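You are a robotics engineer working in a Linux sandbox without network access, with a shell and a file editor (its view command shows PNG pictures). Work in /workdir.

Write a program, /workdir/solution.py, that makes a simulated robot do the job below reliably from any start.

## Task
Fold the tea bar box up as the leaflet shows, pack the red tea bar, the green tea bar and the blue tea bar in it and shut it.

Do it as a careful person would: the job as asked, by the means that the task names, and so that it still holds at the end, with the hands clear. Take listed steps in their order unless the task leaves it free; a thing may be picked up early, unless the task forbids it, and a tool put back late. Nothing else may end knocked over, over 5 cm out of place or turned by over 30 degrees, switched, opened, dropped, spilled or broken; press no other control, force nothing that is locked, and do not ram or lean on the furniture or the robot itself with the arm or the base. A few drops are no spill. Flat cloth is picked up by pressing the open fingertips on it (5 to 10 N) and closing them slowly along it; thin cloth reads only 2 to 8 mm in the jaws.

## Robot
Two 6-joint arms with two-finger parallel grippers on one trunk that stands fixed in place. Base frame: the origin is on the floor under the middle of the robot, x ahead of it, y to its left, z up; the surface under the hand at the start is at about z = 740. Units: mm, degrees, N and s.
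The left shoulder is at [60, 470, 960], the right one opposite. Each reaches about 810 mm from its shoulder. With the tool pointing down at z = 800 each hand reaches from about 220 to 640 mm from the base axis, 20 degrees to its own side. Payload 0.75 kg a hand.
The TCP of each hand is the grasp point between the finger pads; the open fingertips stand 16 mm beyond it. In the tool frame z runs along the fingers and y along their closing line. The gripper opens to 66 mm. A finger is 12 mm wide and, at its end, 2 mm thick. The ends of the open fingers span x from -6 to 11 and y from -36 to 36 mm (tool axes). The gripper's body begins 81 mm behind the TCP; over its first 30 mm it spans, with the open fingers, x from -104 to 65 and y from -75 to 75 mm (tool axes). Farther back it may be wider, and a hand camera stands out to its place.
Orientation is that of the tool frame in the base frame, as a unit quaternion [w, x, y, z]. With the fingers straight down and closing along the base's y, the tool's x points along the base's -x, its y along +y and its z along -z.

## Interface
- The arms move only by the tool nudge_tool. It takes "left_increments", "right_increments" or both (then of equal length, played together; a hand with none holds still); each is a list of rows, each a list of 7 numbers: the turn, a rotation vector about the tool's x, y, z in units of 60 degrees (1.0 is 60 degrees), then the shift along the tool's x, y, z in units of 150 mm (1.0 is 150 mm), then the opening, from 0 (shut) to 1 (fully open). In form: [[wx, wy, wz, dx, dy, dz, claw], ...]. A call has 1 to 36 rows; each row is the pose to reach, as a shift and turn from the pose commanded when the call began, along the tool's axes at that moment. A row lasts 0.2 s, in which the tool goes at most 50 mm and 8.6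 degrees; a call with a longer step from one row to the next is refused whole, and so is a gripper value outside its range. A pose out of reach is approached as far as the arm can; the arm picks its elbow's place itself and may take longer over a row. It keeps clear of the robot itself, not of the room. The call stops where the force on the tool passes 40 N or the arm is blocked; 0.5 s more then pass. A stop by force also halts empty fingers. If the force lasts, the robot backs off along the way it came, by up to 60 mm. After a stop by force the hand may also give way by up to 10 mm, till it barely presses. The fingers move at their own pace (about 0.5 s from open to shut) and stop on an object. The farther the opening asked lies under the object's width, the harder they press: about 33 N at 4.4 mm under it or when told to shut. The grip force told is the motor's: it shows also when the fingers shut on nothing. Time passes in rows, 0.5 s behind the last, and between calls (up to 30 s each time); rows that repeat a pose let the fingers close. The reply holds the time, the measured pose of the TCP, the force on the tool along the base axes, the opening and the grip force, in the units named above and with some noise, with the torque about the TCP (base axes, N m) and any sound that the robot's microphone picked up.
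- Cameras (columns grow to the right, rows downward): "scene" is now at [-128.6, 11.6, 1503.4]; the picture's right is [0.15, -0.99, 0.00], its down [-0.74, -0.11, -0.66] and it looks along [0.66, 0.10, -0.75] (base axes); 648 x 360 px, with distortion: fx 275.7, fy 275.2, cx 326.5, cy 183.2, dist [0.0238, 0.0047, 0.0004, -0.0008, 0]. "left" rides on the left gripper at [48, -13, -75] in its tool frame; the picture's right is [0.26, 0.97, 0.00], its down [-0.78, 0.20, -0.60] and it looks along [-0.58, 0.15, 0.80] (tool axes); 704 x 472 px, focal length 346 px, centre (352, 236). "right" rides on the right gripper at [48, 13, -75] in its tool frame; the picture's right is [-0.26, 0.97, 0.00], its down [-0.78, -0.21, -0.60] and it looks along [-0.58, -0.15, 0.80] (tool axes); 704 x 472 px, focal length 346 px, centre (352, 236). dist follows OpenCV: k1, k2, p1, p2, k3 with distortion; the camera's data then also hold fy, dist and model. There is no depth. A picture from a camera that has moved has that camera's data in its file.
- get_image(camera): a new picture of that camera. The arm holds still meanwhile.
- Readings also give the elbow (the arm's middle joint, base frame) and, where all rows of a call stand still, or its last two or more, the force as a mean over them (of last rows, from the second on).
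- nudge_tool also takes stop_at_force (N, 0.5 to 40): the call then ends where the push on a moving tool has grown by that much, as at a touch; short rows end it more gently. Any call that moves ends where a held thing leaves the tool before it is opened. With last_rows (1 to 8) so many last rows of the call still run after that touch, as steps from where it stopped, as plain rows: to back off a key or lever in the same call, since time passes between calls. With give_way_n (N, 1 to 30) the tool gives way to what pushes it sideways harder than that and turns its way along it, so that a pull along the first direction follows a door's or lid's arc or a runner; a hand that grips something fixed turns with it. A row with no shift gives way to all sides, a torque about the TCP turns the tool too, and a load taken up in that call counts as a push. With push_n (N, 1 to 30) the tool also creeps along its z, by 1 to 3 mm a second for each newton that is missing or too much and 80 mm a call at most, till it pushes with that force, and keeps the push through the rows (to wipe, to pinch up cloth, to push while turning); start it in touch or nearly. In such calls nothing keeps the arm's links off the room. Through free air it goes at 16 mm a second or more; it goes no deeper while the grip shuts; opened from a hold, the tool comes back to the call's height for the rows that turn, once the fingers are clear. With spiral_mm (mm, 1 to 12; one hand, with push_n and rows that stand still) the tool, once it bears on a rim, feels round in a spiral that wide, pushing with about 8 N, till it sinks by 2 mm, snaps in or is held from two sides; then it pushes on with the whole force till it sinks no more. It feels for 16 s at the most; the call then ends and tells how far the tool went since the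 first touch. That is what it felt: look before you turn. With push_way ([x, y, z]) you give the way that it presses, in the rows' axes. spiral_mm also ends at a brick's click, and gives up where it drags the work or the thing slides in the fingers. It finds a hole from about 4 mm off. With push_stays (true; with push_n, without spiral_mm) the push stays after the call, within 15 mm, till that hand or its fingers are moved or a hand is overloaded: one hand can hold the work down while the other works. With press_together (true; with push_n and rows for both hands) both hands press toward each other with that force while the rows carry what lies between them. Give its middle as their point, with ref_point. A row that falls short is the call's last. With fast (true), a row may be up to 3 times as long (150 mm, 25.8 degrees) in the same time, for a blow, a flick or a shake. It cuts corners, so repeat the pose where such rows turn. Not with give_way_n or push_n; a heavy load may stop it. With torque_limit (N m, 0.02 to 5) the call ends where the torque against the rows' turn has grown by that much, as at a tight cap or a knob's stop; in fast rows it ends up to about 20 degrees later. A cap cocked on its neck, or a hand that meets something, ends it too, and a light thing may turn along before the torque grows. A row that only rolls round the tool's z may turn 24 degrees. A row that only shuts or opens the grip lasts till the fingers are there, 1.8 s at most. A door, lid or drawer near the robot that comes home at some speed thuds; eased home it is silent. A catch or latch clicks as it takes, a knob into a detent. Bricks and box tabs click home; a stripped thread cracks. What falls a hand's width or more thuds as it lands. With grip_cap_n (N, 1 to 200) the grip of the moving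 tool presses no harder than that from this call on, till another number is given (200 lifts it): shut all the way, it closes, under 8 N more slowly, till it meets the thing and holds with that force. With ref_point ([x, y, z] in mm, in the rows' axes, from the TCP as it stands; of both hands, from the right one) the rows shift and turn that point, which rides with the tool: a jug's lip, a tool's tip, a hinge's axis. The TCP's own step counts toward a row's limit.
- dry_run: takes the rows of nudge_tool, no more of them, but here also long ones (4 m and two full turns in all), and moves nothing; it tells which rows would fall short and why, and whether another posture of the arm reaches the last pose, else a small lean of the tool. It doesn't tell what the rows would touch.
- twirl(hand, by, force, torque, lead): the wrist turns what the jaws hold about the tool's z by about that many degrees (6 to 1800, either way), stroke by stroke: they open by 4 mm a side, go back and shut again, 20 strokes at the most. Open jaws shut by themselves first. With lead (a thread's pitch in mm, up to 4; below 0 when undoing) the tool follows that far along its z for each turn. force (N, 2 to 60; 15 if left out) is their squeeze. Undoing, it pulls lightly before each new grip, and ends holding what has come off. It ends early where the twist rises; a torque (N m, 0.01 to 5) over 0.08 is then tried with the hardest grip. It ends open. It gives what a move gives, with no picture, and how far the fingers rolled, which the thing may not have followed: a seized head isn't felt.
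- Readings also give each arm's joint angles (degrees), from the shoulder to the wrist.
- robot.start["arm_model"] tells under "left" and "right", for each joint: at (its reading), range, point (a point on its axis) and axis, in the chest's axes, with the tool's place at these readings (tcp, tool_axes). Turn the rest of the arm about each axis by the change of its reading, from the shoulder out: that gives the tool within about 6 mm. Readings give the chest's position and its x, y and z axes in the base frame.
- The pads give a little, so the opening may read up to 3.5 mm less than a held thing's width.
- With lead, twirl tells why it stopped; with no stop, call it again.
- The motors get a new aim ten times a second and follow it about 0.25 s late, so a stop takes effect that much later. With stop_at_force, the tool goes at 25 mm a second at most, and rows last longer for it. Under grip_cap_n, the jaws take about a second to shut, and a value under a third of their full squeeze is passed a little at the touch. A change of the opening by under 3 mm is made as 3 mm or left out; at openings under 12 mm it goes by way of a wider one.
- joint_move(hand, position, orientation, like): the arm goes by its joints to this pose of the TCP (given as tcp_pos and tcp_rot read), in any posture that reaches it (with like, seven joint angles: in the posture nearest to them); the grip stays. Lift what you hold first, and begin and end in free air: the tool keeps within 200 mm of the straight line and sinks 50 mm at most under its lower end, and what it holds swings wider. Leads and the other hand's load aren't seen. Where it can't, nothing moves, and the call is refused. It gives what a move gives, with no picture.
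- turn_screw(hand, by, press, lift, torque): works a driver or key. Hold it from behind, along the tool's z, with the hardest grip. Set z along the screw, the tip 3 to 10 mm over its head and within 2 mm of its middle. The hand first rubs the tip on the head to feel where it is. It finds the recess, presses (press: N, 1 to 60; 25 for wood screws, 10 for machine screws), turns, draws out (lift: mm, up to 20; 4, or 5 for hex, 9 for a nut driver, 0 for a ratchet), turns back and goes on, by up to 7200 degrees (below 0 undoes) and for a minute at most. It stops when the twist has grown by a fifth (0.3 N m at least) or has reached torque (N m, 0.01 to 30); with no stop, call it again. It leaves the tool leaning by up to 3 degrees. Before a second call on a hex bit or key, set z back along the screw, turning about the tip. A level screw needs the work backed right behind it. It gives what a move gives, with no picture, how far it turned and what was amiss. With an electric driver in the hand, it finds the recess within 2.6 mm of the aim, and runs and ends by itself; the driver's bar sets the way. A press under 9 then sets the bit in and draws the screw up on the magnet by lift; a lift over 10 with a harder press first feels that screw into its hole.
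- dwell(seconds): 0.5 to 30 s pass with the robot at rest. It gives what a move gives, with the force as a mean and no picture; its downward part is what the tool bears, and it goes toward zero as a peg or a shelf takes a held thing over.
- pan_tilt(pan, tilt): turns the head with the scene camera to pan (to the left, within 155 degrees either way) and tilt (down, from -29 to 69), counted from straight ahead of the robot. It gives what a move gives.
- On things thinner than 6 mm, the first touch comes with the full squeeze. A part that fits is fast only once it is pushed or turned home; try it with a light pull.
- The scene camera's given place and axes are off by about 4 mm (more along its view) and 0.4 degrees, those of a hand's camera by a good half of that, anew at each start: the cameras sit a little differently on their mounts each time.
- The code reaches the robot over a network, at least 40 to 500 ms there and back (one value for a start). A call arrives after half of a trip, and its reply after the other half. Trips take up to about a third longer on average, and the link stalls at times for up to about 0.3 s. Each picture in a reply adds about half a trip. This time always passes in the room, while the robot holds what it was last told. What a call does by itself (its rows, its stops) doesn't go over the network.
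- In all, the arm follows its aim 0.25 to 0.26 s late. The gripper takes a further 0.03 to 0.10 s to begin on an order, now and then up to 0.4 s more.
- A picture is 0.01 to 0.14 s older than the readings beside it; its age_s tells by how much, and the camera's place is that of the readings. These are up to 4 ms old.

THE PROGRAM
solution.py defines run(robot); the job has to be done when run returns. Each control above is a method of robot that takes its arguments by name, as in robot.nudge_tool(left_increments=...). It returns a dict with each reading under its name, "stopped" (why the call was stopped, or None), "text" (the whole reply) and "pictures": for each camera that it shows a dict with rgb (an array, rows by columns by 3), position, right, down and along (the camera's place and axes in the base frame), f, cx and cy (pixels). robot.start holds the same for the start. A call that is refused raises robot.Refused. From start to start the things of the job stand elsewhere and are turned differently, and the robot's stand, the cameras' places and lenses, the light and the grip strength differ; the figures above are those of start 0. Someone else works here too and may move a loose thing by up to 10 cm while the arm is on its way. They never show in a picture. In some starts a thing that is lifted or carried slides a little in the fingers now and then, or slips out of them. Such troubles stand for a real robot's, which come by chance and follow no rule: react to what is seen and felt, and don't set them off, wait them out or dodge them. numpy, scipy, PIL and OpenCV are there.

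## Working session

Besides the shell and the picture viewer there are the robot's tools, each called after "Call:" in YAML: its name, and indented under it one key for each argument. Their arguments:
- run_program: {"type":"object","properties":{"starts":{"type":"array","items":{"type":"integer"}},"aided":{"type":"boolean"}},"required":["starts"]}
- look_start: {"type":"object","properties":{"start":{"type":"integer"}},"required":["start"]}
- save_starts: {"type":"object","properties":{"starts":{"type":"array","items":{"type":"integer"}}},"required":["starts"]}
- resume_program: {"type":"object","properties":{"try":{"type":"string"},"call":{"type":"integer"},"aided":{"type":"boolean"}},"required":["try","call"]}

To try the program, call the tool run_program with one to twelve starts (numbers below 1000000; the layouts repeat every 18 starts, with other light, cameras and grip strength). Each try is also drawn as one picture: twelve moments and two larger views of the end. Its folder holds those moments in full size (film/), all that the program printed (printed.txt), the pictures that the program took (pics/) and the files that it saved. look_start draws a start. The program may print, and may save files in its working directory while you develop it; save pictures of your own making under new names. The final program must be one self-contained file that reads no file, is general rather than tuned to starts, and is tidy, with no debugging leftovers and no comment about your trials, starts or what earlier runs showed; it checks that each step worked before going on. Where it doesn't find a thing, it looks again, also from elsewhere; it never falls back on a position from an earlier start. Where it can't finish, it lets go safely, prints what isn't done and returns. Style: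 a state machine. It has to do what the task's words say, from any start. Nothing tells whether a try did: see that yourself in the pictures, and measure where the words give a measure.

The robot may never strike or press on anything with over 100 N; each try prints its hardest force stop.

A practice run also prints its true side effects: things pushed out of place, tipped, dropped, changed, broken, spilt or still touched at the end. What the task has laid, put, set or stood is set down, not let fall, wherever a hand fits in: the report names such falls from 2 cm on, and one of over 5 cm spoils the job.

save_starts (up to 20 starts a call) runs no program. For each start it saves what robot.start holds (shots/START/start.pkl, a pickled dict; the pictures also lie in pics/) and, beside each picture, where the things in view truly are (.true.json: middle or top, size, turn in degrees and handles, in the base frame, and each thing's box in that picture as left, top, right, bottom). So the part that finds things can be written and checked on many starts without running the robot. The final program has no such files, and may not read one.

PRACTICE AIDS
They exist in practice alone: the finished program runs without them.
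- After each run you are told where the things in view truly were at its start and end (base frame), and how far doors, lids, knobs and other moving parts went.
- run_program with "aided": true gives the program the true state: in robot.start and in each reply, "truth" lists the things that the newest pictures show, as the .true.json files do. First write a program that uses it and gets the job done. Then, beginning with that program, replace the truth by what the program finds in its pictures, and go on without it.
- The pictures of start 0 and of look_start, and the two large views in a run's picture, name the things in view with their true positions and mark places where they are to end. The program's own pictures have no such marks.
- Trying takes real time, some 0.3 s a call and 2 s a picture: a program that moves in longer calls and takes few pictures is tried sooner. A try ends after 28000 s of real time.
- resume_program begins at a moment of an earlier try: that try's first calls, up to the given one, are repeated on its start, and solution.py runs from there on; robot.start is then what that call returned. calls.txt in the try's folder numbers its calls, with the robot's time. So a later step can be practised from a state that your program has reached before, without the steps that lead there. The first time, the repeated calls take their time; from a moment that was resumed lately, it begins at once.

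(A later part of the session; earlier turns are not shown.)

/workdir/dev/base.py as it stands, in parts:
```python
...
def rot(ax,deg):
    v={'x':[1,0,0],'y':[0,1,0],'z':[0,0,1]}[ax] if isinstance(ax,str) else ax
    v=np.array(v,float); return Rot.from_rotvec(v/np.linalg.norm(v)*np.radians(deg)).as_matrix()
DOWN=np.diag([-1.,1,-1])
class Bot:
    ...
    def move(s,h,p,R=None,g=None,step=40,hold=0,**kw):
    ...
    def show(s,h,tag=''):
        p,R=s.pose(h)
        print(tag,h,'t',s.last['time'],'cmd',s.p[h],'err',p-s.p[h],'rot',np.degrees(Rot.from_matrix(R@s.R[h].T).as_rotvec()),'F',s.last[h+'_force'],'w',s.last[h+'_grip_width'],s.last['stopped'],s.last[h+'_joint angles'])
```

```bash
cd /workdir; ls runs/002_start0 runs/002_start0/*; cat runs/002_start0/calls.txt; head -c 2500 runs/002_start0/printed.txt
```

```text
runs/002_start0/calls.txt
runs/002_start0/film.png
runs/002_start0/printed.txt
runs/002_start0/solution.py

runs/002_start0:
calls.txt
film
film.png
pics
printed.txt
solution.py

runs/002_start0/film:
00_0s.png
01_0s.png
02_5s.png
03_5s.png
04_5s.png
05_11s.png
06_11s.png
07_15s.png
08_15s.png
09_15s.png
10_15s.png
11_15s.png

runs/002_start0/pics:
000_left.json
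000_left.png
000_right.json
000_right.png
000_scene.json
000_scene.png
002_left.json
002_left.png
004_left.json
004_left.png
007_left.json
007_left.png
009_left.json
009_left.png
011_left.json
011_left.png
014_left.json
014_left.png
016_left.json
016_left.png
018_left.json
018_left.png
019_scene.json
019_scene.png
1 1.6 s nudge_tool
2 1.8 s get_image
3 3.8 s nudge_tool
4 3.9 s get_image
5 5.2 s nudge_tool
6 5.3 s get_image
7 6.6 s nudge_tool
8 6.8 s get_image
9 8.2 s nudge_tool
10 8.4 s get_image
11 11.0 s nudge_tool
12 11.2 s get_image
13 12.8 s nudge_tool
14 13.0 s get_image
15 14.4 s nudge_tool
16 14.6 s get_image
17 14.9 s get_image
['Refused', 'start']
[{"name": "tea bar box", "centre": [400.0, 58.0, 741.0], "size": [173.0, 143.0, 3.0], "yaw": -9.0, "tilt": 0, "foot_top_z": [740.0, 743.0]}, {"name": "tea bar", "centre": [568.0, -317.0, 749.0], "size": [85.0, 38.0, 18.0], "yaw": 29.0, "tilt": 0, "foot_top_z": [740.0, 758.0]}, {"name": "tea bar box inside", "top": [400.0, 60.0, 743.0], "size": [146.0, 106.0], "yaw": -9.0}, {"name": "tea bar", "centre": [413.0, -242.0, 749.0], "size": [85.0, 38.0, 18.0], "yaw": 169.0, "tilt": 0, "foot_top_z": [740.0, 758.0]}, {"name": "tea bar", "centre": [632.0, -202.0, 749.0], "size": [85.0, 38.0, 18.0], "yaw": -165.0, "tilt": 0, "foot_top_z": [740.0, 758.0]}, {"name": "tea bar box inner wall", "centre": [378.0, -86.0, 741.0], "handles": [[376.0, -100.0, 741.0]], "moves": "turns", "axis": [-0.99, 0.15, 0.0], "pivot": [381.0, -64.0, 741.0], "now": 0.0, "shut_open": [90.0, 0.0]}, {"name": "tea bar box wall top", "centre": [382.0, -61.0, 741.0], "moves": "turns", "axis": [-0.99, 0.15, 0.0], "pivot": [382.0, -57.0, 741.0], "now": -0.0, "shut_open": [90.0, 0.0]}, {"name": "tea bar box left side", "centre": [292.0, 74.0, 741.0], "moves": "turns",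 "axis": [0.15, 0.99, 0.0], "pivot": [315.0, 71.0, 741.0], "now": 0.0, "shut_open": [90.0, 0.0]}, {"name": "tea bar box front wall", "centre": [386.0, -35.0, 741.0], "moves": "turns", "axis": [-0.99, 0.15, 0.0], "pivot": [389.0, -13.0, 741.0], "now": -0.0, "shut_open": [90.0, 0.0]}, {"name": "tea bar box right front ear", "centre": [493.0, -54.0, 741.0], "
 left t 1.6 cmd [420.  90. 960.] err [-1.7 -3.4  6.9] rot [-0.5  0.5 -0.3] F [0.7, -0.4, 0.1] w 66.1 None [55.7, 22.7, 0.0, 81.4, -27.4, 60.8, 66.0]
time: 1.6
left_tcp_pos: [418.3, 86.6, 966.9]
left_tcp_rot: [0.255, 0.001, 0.967, -0.005]
left_force: [0.7, -0.4, 0.1]
left_moment: [0.04, 0.05, 0.02]
left_grip_width: 66.1
left_gripper_force: 0.0
left_joint angles: [55.7, 22.7, 0.0, 81.4, -27.4, 60.8, 66.0]
left_elbow: [155.8, 329.2, 1214.1]
right_tcp_pos: [395.0, -228.4, 1000.7]
right_tcp_rot: [-0.01, -0.002, 1.0, -0.006]
right_force: [0.2, -0.1, -0.3]
right_moment: [-0.03, -0.03, 0.0]
right_grip_width: 66.1
right_gripper_force: 0.1
right_joint angles: [35.7, 11.9, 0.0, 85.9, 0.1, 83.4, 35.5]
right_elbow: [158.1, -400.0, 1241.0]
left joints allow a turn about the tool's z of: [240.0, -100.0]
chest position: [0.1, 0.1, 959.9]
chest axes: [[1.0, 0.0, 0.0], [0.0, 1.0, 0.0], [0.0, 0.0, 1.0]]
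head pan, tilt: [8.4, 48.4]
dict_keys(['stopped', 'text', 'time', 'left_tcp_pos'
```

View /workdir/runs/002_start0/film.png

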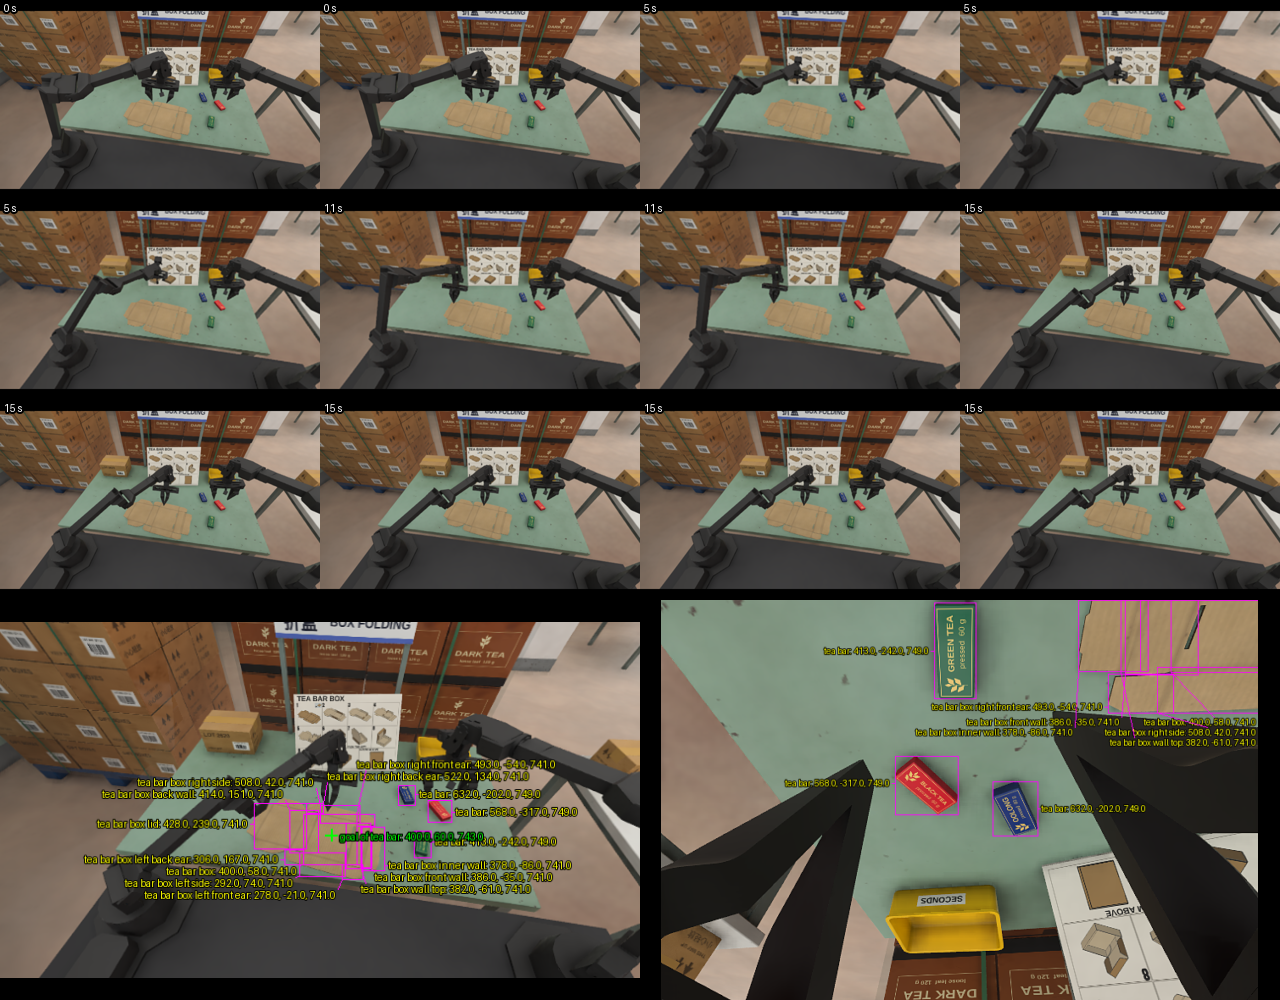

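```bash
cd /workdir; cat > dev/mont.py <<'EOF'
import sys
from PIL import Image, ImageDraw
def mont(files,out,cols=2,scale=1.0,flip=True):
    ims=[]
    for f in files:
        im=Image.open(f).convert('RGB')
        if flip and 'scene' not in f and 'film' not in f: im=im.rotate(180)
        if scale!=1: im=im.resize((int(im.width*scale),int(im.height*scale)),Image.LANCZOS)
        ImageDraw.Draw(im).text((3,3),f.split('/')[-1],fill=(255,255,0))
        ims.append(im)
    W=max(i.width for i in ims);H=max(i.height for i in ims)
    o=Image.new('RGB',(W*cols,H*((len(ims)+cols-1)//cols)))
    for j,i in enumerate(ims): o.paste(i,((j%cols)*W,(j//cols)*H))
    o.save(out)
if __name__=='__main__':
    mont(sys.argv[3:],'/tmp/m.png',int(sys.argv[1]),float(sys.argv[2]))
EOF
python3 dev/mont.py 2 1 runs/002_start0/pics/0{04,09,11,14,16,18}_left.png
```

```text
(no output)
```

View /tmp/m.png

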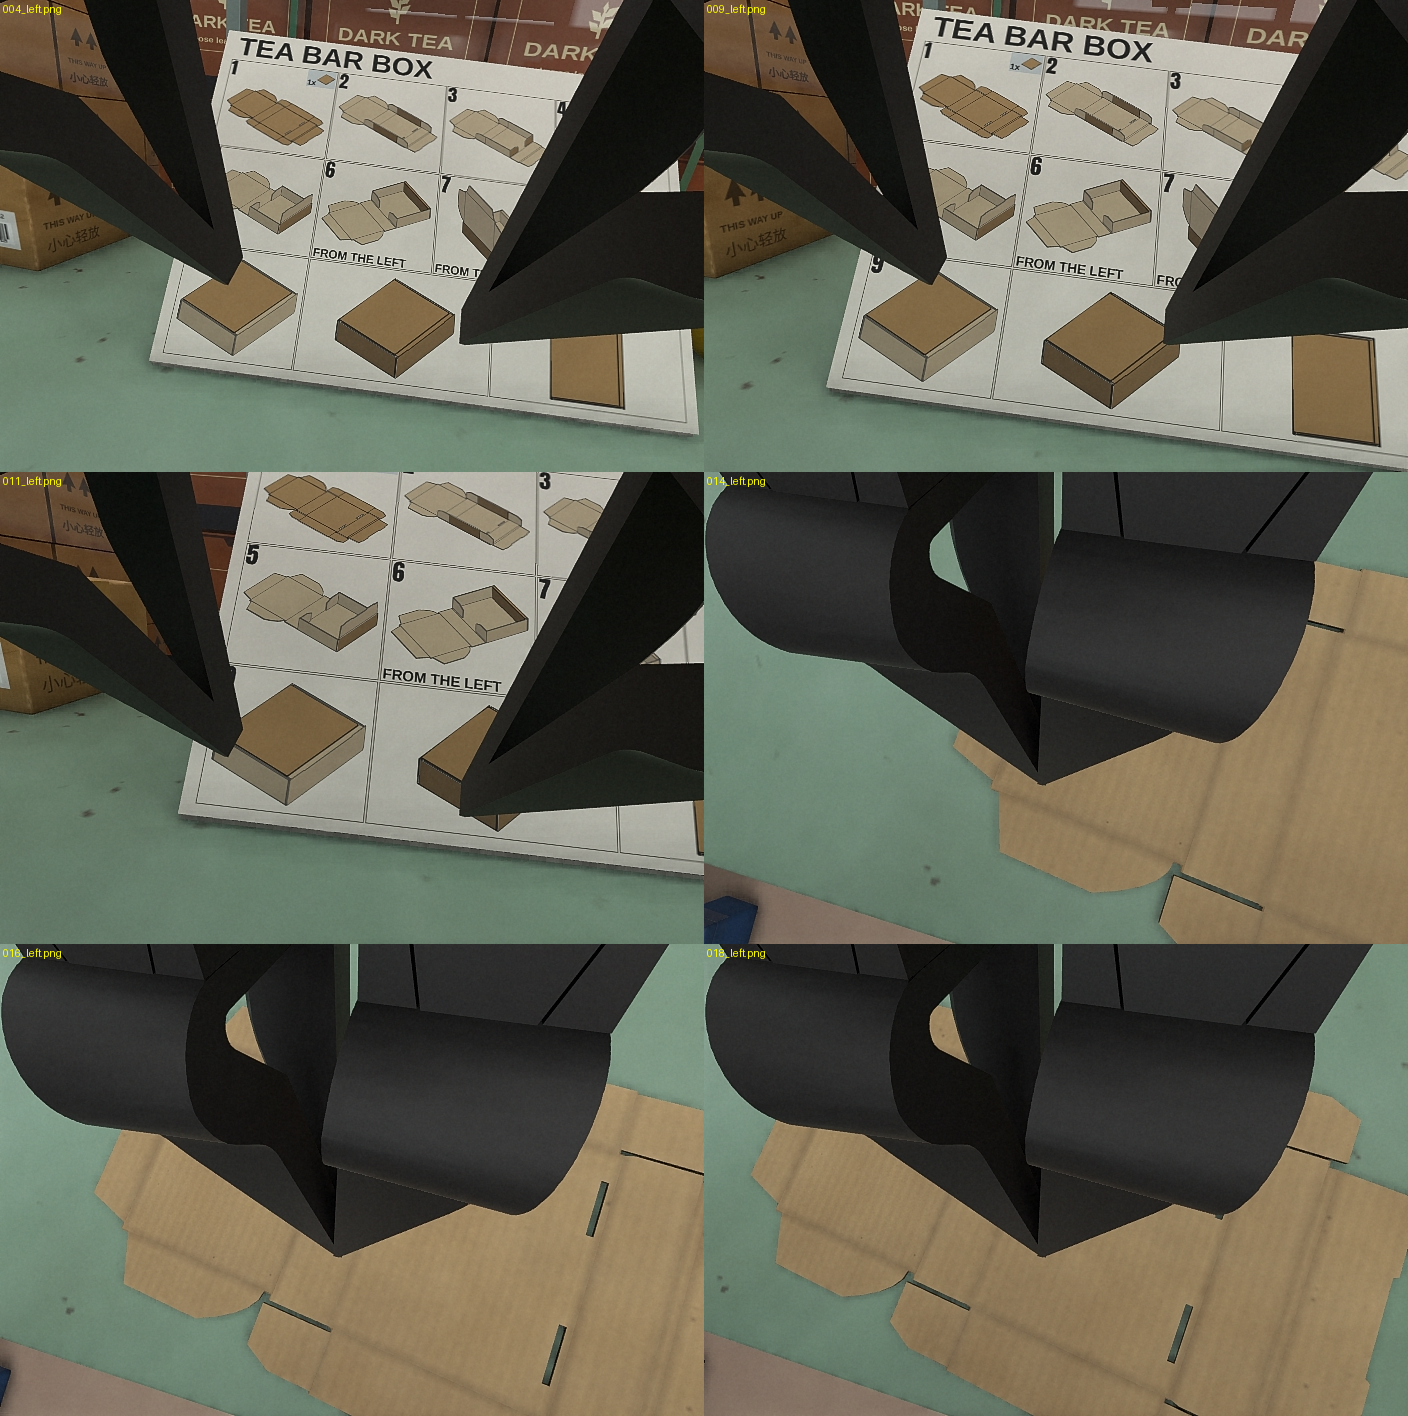

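```bash
cd /workdir; cat dev/base.py > solution.py; cat >> solution.py <<'EOF'
def run(robot):
    b=Bot(robot)
    b.move('left',[300,300,1000],DOWN); b.show('left')
    Rz=rot('z',30)
    for p in ([640,-10,930],[690,-40,930],[690,-40,880]):
        b.move('right',p,Rz@rot('y',-45)@DOWN,hold=2); b.show('right')
        robot.get_image(camera='right')
    b.move('right',[400,-200,950],DOWN)
    b.move('left',[680,170,930],rot('z',-20)@rot('y',-45)@DOWN,hold=2); b.show('left')
    robot.get_image(camera='left')
    b.move('left',[400,200,950],DOWN)
    for p in ([380,260,900],[380,140,900],[380,50,900]):
        b.move('left',p,rot('y',10)@DOWN,hold=2); b.show('left')
        robot.get_image(camera='left')
    b.move('left',[300,300,1000],DOWN)
    for p in ([380,-50,900],[380,50,900]):
        b.move('right',p,rot('y',10)@DOWN,hold=2); b.show('right')
        robot.get_image(camera='right')
    # look at the left gripper with the right camera
    b.move('right',[350,-150,950],rot('z',90)@rot('y',-50)@DOWN,hold=2); b.show('right')
    b.move('left',[350,50,900],DOWN,hold=2); b.show('left')
    robot.get_image(camera='right')
    b.move('left',[350,50,900],DOWN,g=0,hold=2); b.show('left')
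    robot.get_image(camera='right')
    b.move('left',[350,50,900],rot('z',-90)@DOWN,g=0,hold=2); b.show('left')
    robot.get_image(camera='right')
    b.move('left',[350,50,900],rot('z',-90)@DOWN,g=1,hold=2); b.show('left')
    robot.get_image(camera='right')
    r=robot.get_image(camera='scene')
    print(r['taken'])
    print(json.dumps(r['truth']))
EOF
```

```text
(no output)
```

Call:
run_program:
  starts: [0]
  aided: true

```text
start 0: the program ran to its end; ended at 43 s after 32 calls; force stops 0; side effects: none; picture: runs/003_start0/film.png
truly, at the start (base frame, mm): tea bar box middle [400.0, 58.0, 741.0], turned -9.0 degrees; tea bar middle [568.0, -317.0, 749.0], turned 29.0 degrees; tea bar box inside top [400.0, 60.0, 743.0], turned -9.0 degrees; tea bar middle [413.0, -242.0, 749.0], turned 169.0 degrees; tea bar middle [632.0, -202.0, 749.0], turned -165.0 degrees; tea bar box inner wall middle [378.0, -86.0, 741.0], turned to 0.0 degrees (shut 90.0, open 0.0); tea bar box wall top middle [382.0, -61.0, 741.0], turned to -0.0 degrees (shut 90.0, open 0.0); tea bar box left side middle [292.0, 74.0, 741.0], turned to 0.0 degrees (shut 90.0, open 0.0); tea bar box front wall middle [386.0, -35.0, 741.0], turned to -0.0 degrees (shut 90.0, open 0.0); tea bar box right front ear middle [493.0, -54.0, 741.0], turned to -0.0 degrees (shut 90.0, open 0.0); tea bar box left back ear middle [306.0, 167.0, 741.0], turned to 0.0 degrees (shut 90.0, open 0.0); tea bar box left front ear middle [278.0, -21.0, 741.0], turned to -0.0 degrees (shut 90.0, open 0.0); tea bar box back wall middle [414.0, 151.0, 741.0], turned to -0.0 degrees (shut 90.0, open 0.0); tea bar box left lid wing middle [330.0, 257.0, 741.0], turned to 0.0 degrees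 (shut 90.0, open 0.0); tea bar box lid middle [428.0, 239.0, 741.0], turned to -0.0 degrees (shut 90.0, open 0.0); tea bar box right side middle [508.0, 42.0, 741.0], turned to 0.0 degrees (shut 90.0, open 0.0)
truly, at the end (base frame, mm): tea bar box middle [400.0, 58.0, 741.0], turned -9.0 degrees; tea bar middle [568.0, -317.0, 749.0], turned 29.0 degrees; tea bar box inside top [400.0, 60.0, 743.0], turned -9.0 degrees; tea bar middle [413.0, -242.0, 749.0], turned 169.0 degrees; tea bar middle [632.0, -202.0, 749.0], turned -165.0 degrees; tea bar box left side middle [292.0, 74.0, 741.0], turned to 0.0 degrees (shut 90.0, open 0.0); tea bar box front wall middle [386.0, -35.0, 741.0], turned to -0.0 degrees (shut 90.0, open 0.0); tea bar box left front ear middle [278.0, -21.0, 741.0], turned to -0.0 degrees (shut 90.0, open 0.0); tea bar box wall top middle [382.0, -61.0, 741.0], turned to -0.0 degrees (shut 90.0, open 0.0); tea bar box back wall middle [414.0, 151.0, 741.0], turned to -0.0 degrees (shut 90.0, open 0.0); tea bar box left back ear middle [306.0, 167.0, 741.0], turned to 0.0 degrees (shut 90.0, open 0.0); tea bar box inner wall middle [378.0, -86.0, 741.0], turned to 0.0 degrees (shut 90.0, open 0.0); tea bar box right side middle [508.0, 42.0, 741.0], turned to 0.0 degrees (shut 90.0, open 0.0); tea bar box right front ear middle [493.0, -54.0, 741.0], turned to -0.0 degrees (shut 90.0, open 0.0); tea bar box right back ear middle [522.0, 134.0, 741.0], turned to 0.0 degrees (shut 90.0, open 0.0); tea bar box lid middle [428.0, 239.0, 741.0], turned to -0.0 degrees (shut 90.0, open 0.0)
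truly, parts that move: tea bar box inner wall turns from 90 (shut) to 0 (open) degrees: 0 at the start, 0 to 0 on the way, 0 at the end; tea bar box wall top turns from 90 (shut) to 0 (open) degrees: -0 at the start, -0 to -0 on the way, -0 at the end; tea bar box left side turns from 90 (shut) to 0 (open) degrees: 0 at the start, 0 to 0 on the way, 0 at the end; tea bar box front wall turns from 90 (shut) to 0 (open) degrees: -0 at the start, -0 to -0 on the way, -0 at the end; tea bar box right front ear turns from 90 (shut) to 0 (open) degrees: -0 at the start, -0 to -0 on the way, -0 at the end; tea bar box left back ear turns from 90 (shut) to 0 (open) degrees: 0 at the start, 0 to 0 on the way, 0 at the end; tea bar box left front ear turns from 90 (shut) to 0 (open) degrees: -0 at the start, -0 to -0 on the way, -0 at the end; tea bar box back wall turns from 90 (shut) to 0 (open) degrees: -0 at the start, -0 to -0 on the way, -0 at the end
, {"name": "tea bar", "centre": [413.0, -242.0, 749.0], "size": [85.0, 38.0, 18.0], "yaw": 169.0, "tilt": 0, "foot_top_z": [740.0, 758.0]}, {"name": "tea bar", "centre": [632.0, -202.0, 749.0], "size": [85.0, 38.0, 18.0], "yaw": -165.0, "tilt": 0, "foot_top_z": [740.0, 758.0]}, {"name": "tea bar box left side", "centre": [292.0, 74.0, 741.0], "moves": "turns", "axis": [0.15, 0.99, 0.0], "pivot": [315.0, 71.0, 741.0], "now": 0.0, "shut_open": [90.0, 0.0]}, {"name": "tea bar box front wall", "centre": [386.0, -35.0, 741.0], "moves": "turns", "axis": [-0.99, 0.15, 0.0], "pivot": [389.0, -13.0, 741.0], "now": -0.0, "shut_open": [90.0, 0.0]}, {"name": "tea bar box left front ear", "centre": [278.0, -21.0, 741.0], "handles": [[283.0, -45.0, 741.0]], "moves": "turns", "axis": [-0.99, 0.15, 0.0], "pivot": [281.0, 7.0, 741.0], "now": -0.0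, "shut_open": [90.0, 0.0]}, {"name": "tea bar box wall top", "centre": [382.0, -61.0, 741.0], "moves": "turns", "axis": [-0.99, 0.15, 0.0], "pivot": [382.0, -57.0, 741.0], "now": -0.0, "shut_open": [90.0, 0.0]}, {"name": "tea bar box back wall", "centre": [414.0, 151.0, 741.0], "moves": "turns", "axis": [0.99, -0.15, 0.0], "pivot": [411.0, 129.0, 741.0], "now": -0.0, "shut_open": [90.0, 0.0]}, {"name": "tea bar box left back ear", "centre": [306.0, 167.0, 741.0], "handles": [[318.0, 184.0, 741.0]], "moves": "turns", "axis": [0.99, -0.15, 0.0], "pivot": [302.0, 142.0, 741.0], "now": 0.0, "shut_open": [90.0, 0.0]}, {"name": "tea bar box inner wall", "centre": [378.0, -86.0, 741.0], "handles": [[376.0, -100.0, 741.0]], "moves": "turns", "axis": [-0.99, 0.15, 0.0], "pivot": [381.0, -64.0, 741.0], "now": 0.0, "shut_open": [90.0, 0.0]}, {"name": "tea bar box right side", "centre": [508.0, 42.0, 741.0], "moves": "turns", "axis": [-0.15, -0.99, 0.0], "pivot": [486.0, 45.0, 741.0], "now": 0.0, "shut_open": [90.0, 0.0]}, {"name": "tea bar box right front ear", "centre": [493.0, -54.0, 741.0], "handles": [[486.0, -75.0, 741.0]], "moves": "turns", "axis": [-0.99, 0.15, 0.0], "pivot": [498.0, -26.0, 741.0], "now": -0.0, "shut_open": [90.0, 0.0]}, {"name": "tea bar box right back ear", "centre": [522.0, 134.0, 741.0], "handles": [[521.0, 154.0, 741.0]], "moves": "turns", "axis": [0.99, -0.15, 0.0], "pivot": [519.0, 109.0, 741.0], "now": 0.0, "shut_open": [90.0, 0.0]}, {"name": "tea bar box lid", "centre": [428.0, 239.0, 741.0], "moves": "turns", "axis": [0.99, -0.15, 0.0], "pivot": [418.0, 173.0, 741.0], "now": -0.0, "shut_open": [90.0, 0.0]}]
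```

```bash
cd /workdir; cut -c1-220 runs/003_start0/printed.txt | head -20; ls runs/003_start0/pics/*.png | tr '\n' ' '; F=($(ls runs/003_start0/pics/*.png | tail -n +4)); python3 dev/mont.py 2 1 ${F[@]:0:4}; cp /tmp/m.png /tmp/m1.png;  python3 dev/mont.py 2 1 ${F[@]:9:4}
```

```text
 left t 1.8 cmd [ 300.  300. 1000.] err [ 1.5 -3.4  0.8] rot [-0.3  0.3  0.1] F [1.9, -1.3, -0.2] w 66.1 None [35.4, -10.4, 0.0, 112.9, 0.4, 77.5, 35.4]
 right t 4.4 cmd [640. -10. 930.] err [ -7.8 -10.1   3.9] rot [-0.4  1.9 -1.5] F [-2.1, -1.4, 0.5] w 66.1 None [40.3, 65.3, 0.0, 15.4, -9.0, 57.1, 13.8]
 right t 5.6 cmd [690. -40. 930.] err [-58.4  20.2   1.6] rot [-0.9  2.  -1.1] F [-1.9, -0.7, 0.9] w 66.1 None [40.3, 65.9, 0.0, 14.5, -8.8, 57.7, 13.2]
 right t 7.4 cmd [690. -40. 880.] err [-61.8  18.  -14.7] rot [-1.8  2.9 -0.7] F [6.3, 4.9, -1.1] w 66.1 None [40.3, 63.0, 0.0, 32.5, -10.6, 44.0, 15.7]
 left t 13.5 cmd [680. 170. 930.] err [-6.2 -2.8 -2.9] rot [-0.3  1.3 -0. ] F [-3.9, 2.2, -0.1] w 66.1 None [27.6, 44.5, 0.0, 57.2, -8.2, 34.8, 12.6]
 left t 17.8 cmd [380. 260. 900.] err [ 2.5 -2.1 -0.9] rot [-0.6  0.6  0. ] F [1.7, -1.6, 0.8] w 66.1 None [30.3, 17.5, 0.0, 98.8, 6.1, 72.7, 28.1]
 left t 20.0 cmd [380. 140. 900.] err [0.  1.1 1.4] rot [-0.6  0.2 -0.1] F [-1.9, 2.5, 0.2] w 66.1 None [42.6, 29.2, 0.0, 79.3, 7.4, 78.8, 40.5]
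 left t 22.0 cmd [380.  50. 900.] err [-0.3  1.9  1.9] rot [-0.4  0.1 -0.1] F [-3.4, 2.7, -0.3] w 66.1 None [49.6, 43.6, 0.0, 53.7, 7.9, 89.1, 48.9]
 right t 26.5 cmd [380. -50. 900.] err [-60.3  21.   13. ] rot [-1.   1.3 -0.7] F [-2.3, -1.7, -0.6] w 66.1 None [56.1, 39.9, 0.0, 58.4, 8.8, 88.8, 56.1]
 right t 28.0 cmd [380.  50. 900.] err [-56.  -20.3  10. ] rot [-1.1  1.3 -0.8] F [-1.6, -3.1, -0.1] w 66.1 None [58.9, 61.7, 0.0, 17.6, 9.6, 107.1, 62.2]
 right t 32.3 cmd [ 350. -150.  950.] err [-62.5 -15.1  13.2] rot [-0.9  1.5 -0.9] F [0.9, 2.8, 0.0] w 66.1 None [34.0, -5.8, 0.0, 130.5, 64.5, 44.2, -99.0]
 left t 34.8 cmd [350.  50. 900.] err [1.4 3.2 2.5] rot [-0.1  0.1 -0.2] F [-1.5, 2.9, 0.9] w 66.1 None [55.0, 34.1, 0.0, 70.0, 0.2, 75.9, 54.7]
 left t 36.8 cmd [350.  50. 900.] err [1.5 2.  2.3] rot [-0.3  0.2 -0.2] F [-0.8, 1.7, -0.8] w 0.0 None [55.0, 34.3, 0.0, 69.7, 0.4, 76.0, 54.7]
 left t 40.6 cmd [350.  50. 900.] err [0.4 1.3 1.6] rot [0.  0.2 0.4] F [-2.1, 2.6, -0.3] w 0.0 None [55.2, 34.4, 0.0, 69.5, 0.1, 76.2, -34.4]
 left t 42.6 cmd [350.  50. 900.] err [0.  0.5 1.4] rot [-0.   0.3  0.3] F [-1.9, 2.5, -1.1] w 66.1 None [55.2, 34.6, 0.0, 69.4, 0.2, 76.2, -34.6]

[{"name": "tea bar box", "centre": [400.0, 58.0, 741.0], "size": [173.0, 143.0, 3.0], "yaw": -9.0, "tilt": 0, "foot_top_z": [740.0, 743.0]}, {"name": "tea bar", "centre": [568.0, -317.0, 749.0], "size": [85.0, 38.0, 18.0
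runs/003_start0/pics/000_left.png runs/003_start0/pics/000_right.png runs/003_start0/pics/000_scene.png runs/003_start0/pics/003_right.png runs/003_start0/pics/006_right.png runs/003_start0/pics/008_right.png runs/003_start0/pics/012_left.png runs/003_start0/pics/015_left.png runs/003_start0/pics/018_left.png runs/003_start0/pics/020_left.png runs/003_start0/pics/024_right.png runs/003_start0/pics/026_right.png runs/003_start0/pics/030_right.png runs/003_start0/pics/032_right.png runs/003_start0/pics/035_right.png runs/003_start0/pics/037_right.png runs/003_start0/pics/038_scene.png 
```

View /tmp/m1.png

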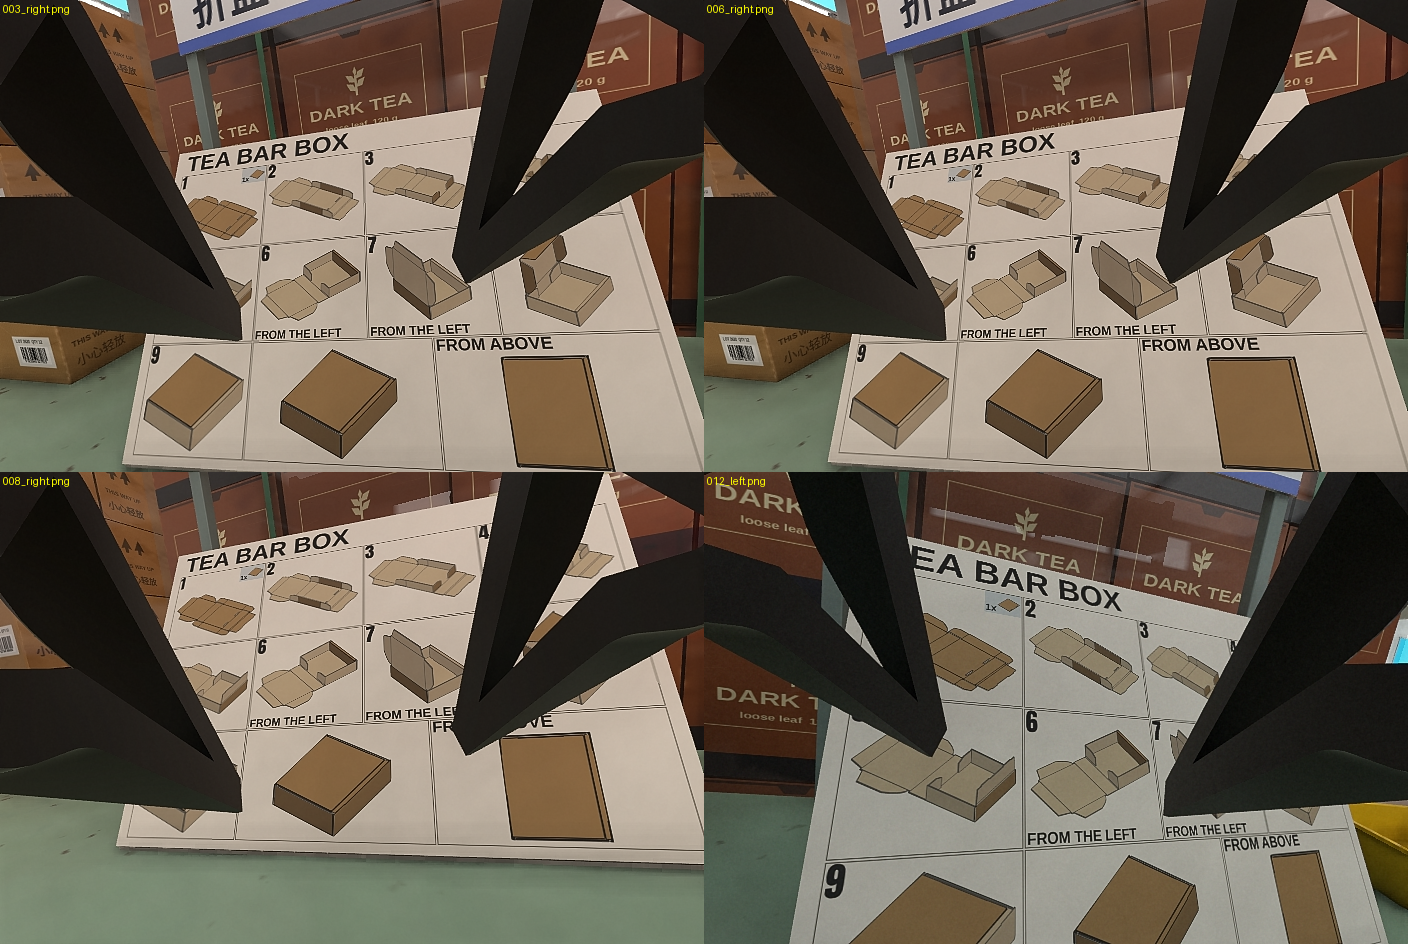

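View /tmp/m.png

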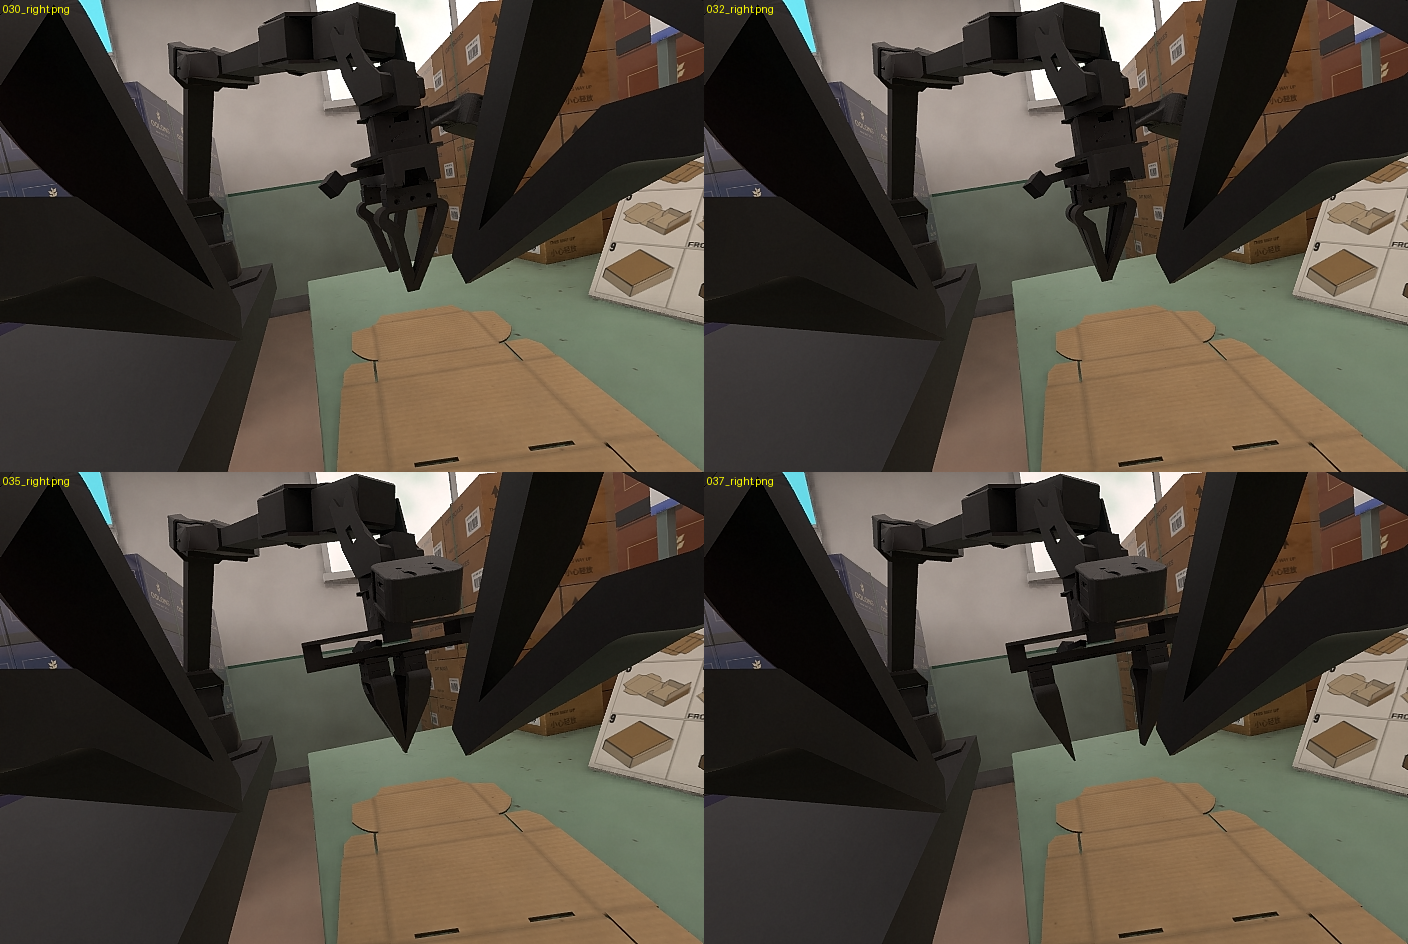

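```bash
cd /workdir; cat > /tmp/a.py <<'EOF'
import cv2,numpy as np,json
from PIL import Image
def crop(f,box,s): 
    im=Image.open(f).rotate(180).crop(box); return im.resize((im.width*s,im.height*s),Image.LANCZOS)
o=Image.new('RGB',(1400,1000))
o.paste(crop('runs/003_start0/pics/003_right.png',(360,215,630,335),5),(0,0))
o.paste(crop('runs/003_start0/pics/008_right.png',(260,60,480,150),4),(0,600))
o.paste(crop('runs/003_start0/pics/012_left.png',(140,250,270,350),4),(880,600))
o.save('/tmp/m1.png')
def rect(f,c,yaw,s=3.0):
    d=json.load(open(f.replace('.png','.json'))); im=cv2.imread(f)
    a=np.radians(yaw); R=np.array([[np.cos(a),-np.sin(a)],[np.sin(a),np.cos(a)]])
    v,u=np.meshgrid(np.arange(320,-200,-1/s),np.arange(160,-160,-1/s))
    P=np.stack([u,v],-1)@R.T+c
    P=np.concatenate([P,np.full(u.shape+(1,),742.5)],-1)-d['position']
    z=P@d['along']; x=P@d['right']/z*d['f']+d['cx']; y=P@d['down']/z*d['f']+d['cy']
    return cv2.remap(im,x.astype('f4'),y.astype('f4'),cv2.INTER_CUBIC)
ims=[rect(f'runs/003_start0/pics/{n}.png',[400,58],-8.7,1.35) for n in ['015_left','018_left','020_left','024_right','026_right','000_left']]
cv2.imwrite('/tmp/m.png',np.vstack([np.hstack(ims[i:i+2]) for i in (0,2,4)]))
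EOF
python3 /tmp/a.py
```

```text
(no output)
```

View /tmp/m1.png

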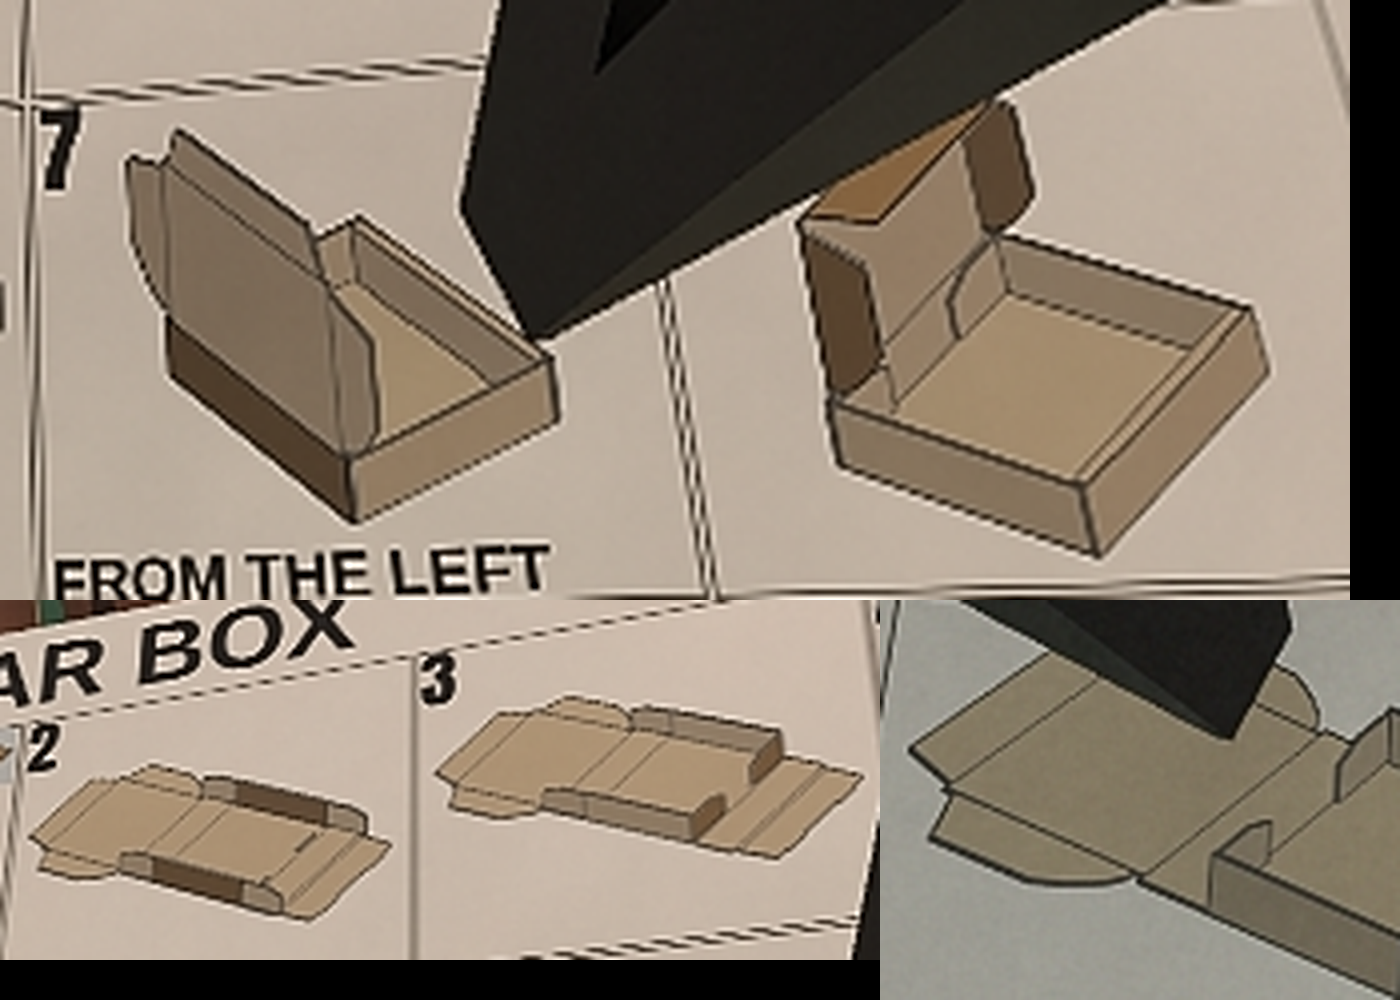

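View /tmp/m.png

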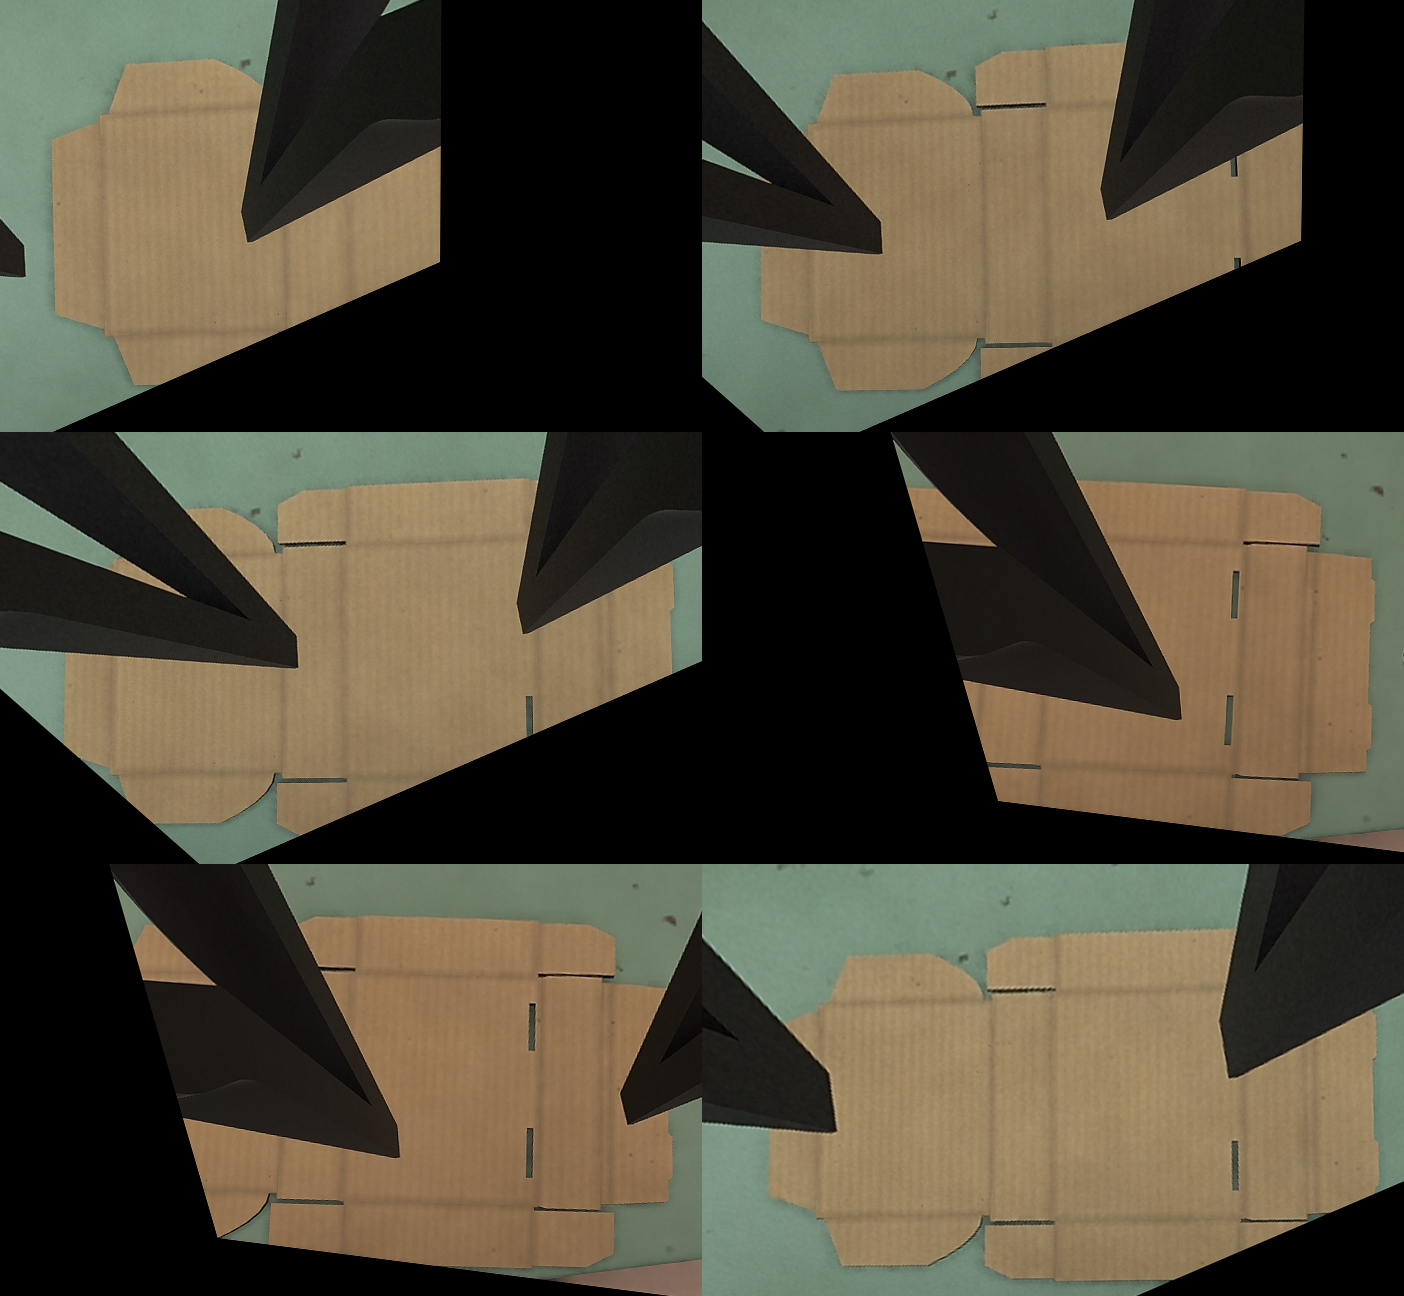

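```bash
cd /workdir; cat > /tmp/a.py <<'EOF'
import json,pickle,numpy as np
A={}
for i in range(18):
    T={}
    for c in ['scene','left','right']:
        d=json.load(open(f'/workdir/shots/{i}/pics/000_{c}.true.json'))
        for t in d['things']: T[t['name']]=t
    b=T['tea bar box']; c=np.array(b['centre'])
    num=0;den=0
    pts=[np.array(t[k][:2])-c[:2] for n,t in T.items() if n.split('box ')[-1] in('lid','lid flap','inner wall','wall top','front wall','back wall') for k in('centre','pivot')]
    pts=np.array(pts); w,V=np.linalg.eigh(pts.T@pts); ax=V[:,1]*np.sign(V[1,1])
    a=np.arctan2(-ax[0],ax[1]); R=np.array([[np.cos(a),-np.sin(a),0],[np.sin(a),np.cos(a),0],[0,0,1]])
    for n,t in T.items():
        if 'pivot' in t:
            A.setdefault(n,[]).append(np.r_[(np.array(t['centre'])-c)@R,(np.array(t['pivot'])-c)@R,np.array(t['axis'])@R,(np.array(t['handles'][0])-c)@R if 'handles' in t else [0,0,0]])
np.set_printoptions(precision=1,suppress=True,linewidth=200)
for n,v in A.items(): print(n.ljust(32),len(v),np.mean(v,0),np.std(v,0).max().round(1))
EOF
python3 /tmp/a.py; python3 dev/mont.py 1 2 runs/003_start0/pics/024_right.png
```

```text
tea bar box inner wall           17 [  -0.1 -145.6    0.    -0.  -123.4    0.    -1.    -0.     0.     0.  -159.7    0. ] 0.5
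tea bar box wall top             17 [  -0.1 -120.1    0.     0.  -116.6    0.    -1.    -0.     0.     0.     0.     0. ] 0.4
tea bar box left side            14 [-109.3   -0.     0.   -86.6   -0.     0.    -0.     1.     0.     0.     0.     0. ] 0.5
tea bar box front wall           18 [ -0.1 -94.4   0.    0.  -71.7   0.   -1.   -0.    0.    0.    0.    0. ] 0.4
tea bar box right front ear      14 [ 108.9  -96.7    0.   109.5  -68.2    0.    -1.    -0.     0.   104.7 -119.1    0. ] 0.4
tea bar box left back ear        14 [-109.    93.7    0.  -109.9   68.2    0.     1.     0.     0.  -100.   112.6    0. ] 0.5
tea bar box left front ear       16 [-109.1  -96.6    0.  -109.9  -68.1    0.    -1.    -0.     0.  -100.  -119.1    0. ] 0.4
tea bar box back wall            18 [ 0.1 94.3  0.  -0.  71.6  0.   1.   0.   0.   0.   0.   0. ] 0.4
tea bar box left lid wing        11 [ -98.9  185.9    0.   -82.   183.2    0.     0.     1.     0.  -110.9  196.2    0. ] 0.5
tea bar box lid                  16 [ -0.1 183.4   0.   -0.1 116.6   0.    1.   -0.    0.    0.    0.    0. ] 0.4
tea bar box right side           18 [109.2   0.2   0.   86.6  -0.1   0.    0.   -1.    0.    0.    0.    0. ] 0.4
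tea bar box right back ear       12 [108.9  93.7   0.  109.6  68.3   0.    1.    0.    0.  104.7 112.9   0. ] 0.6
tea bar box right lid wing       5 [ 99.  186.2   0.   82.  183.3   0.   -0.   -1.    0.  111.1 196.3   0. ] 0.5
tea bar box lid flap             3 [ -0.2 267.7   0.   -0.1 249.2   0.    1.    0.    0.   -0.2 278.4   0. ] 0.4
```

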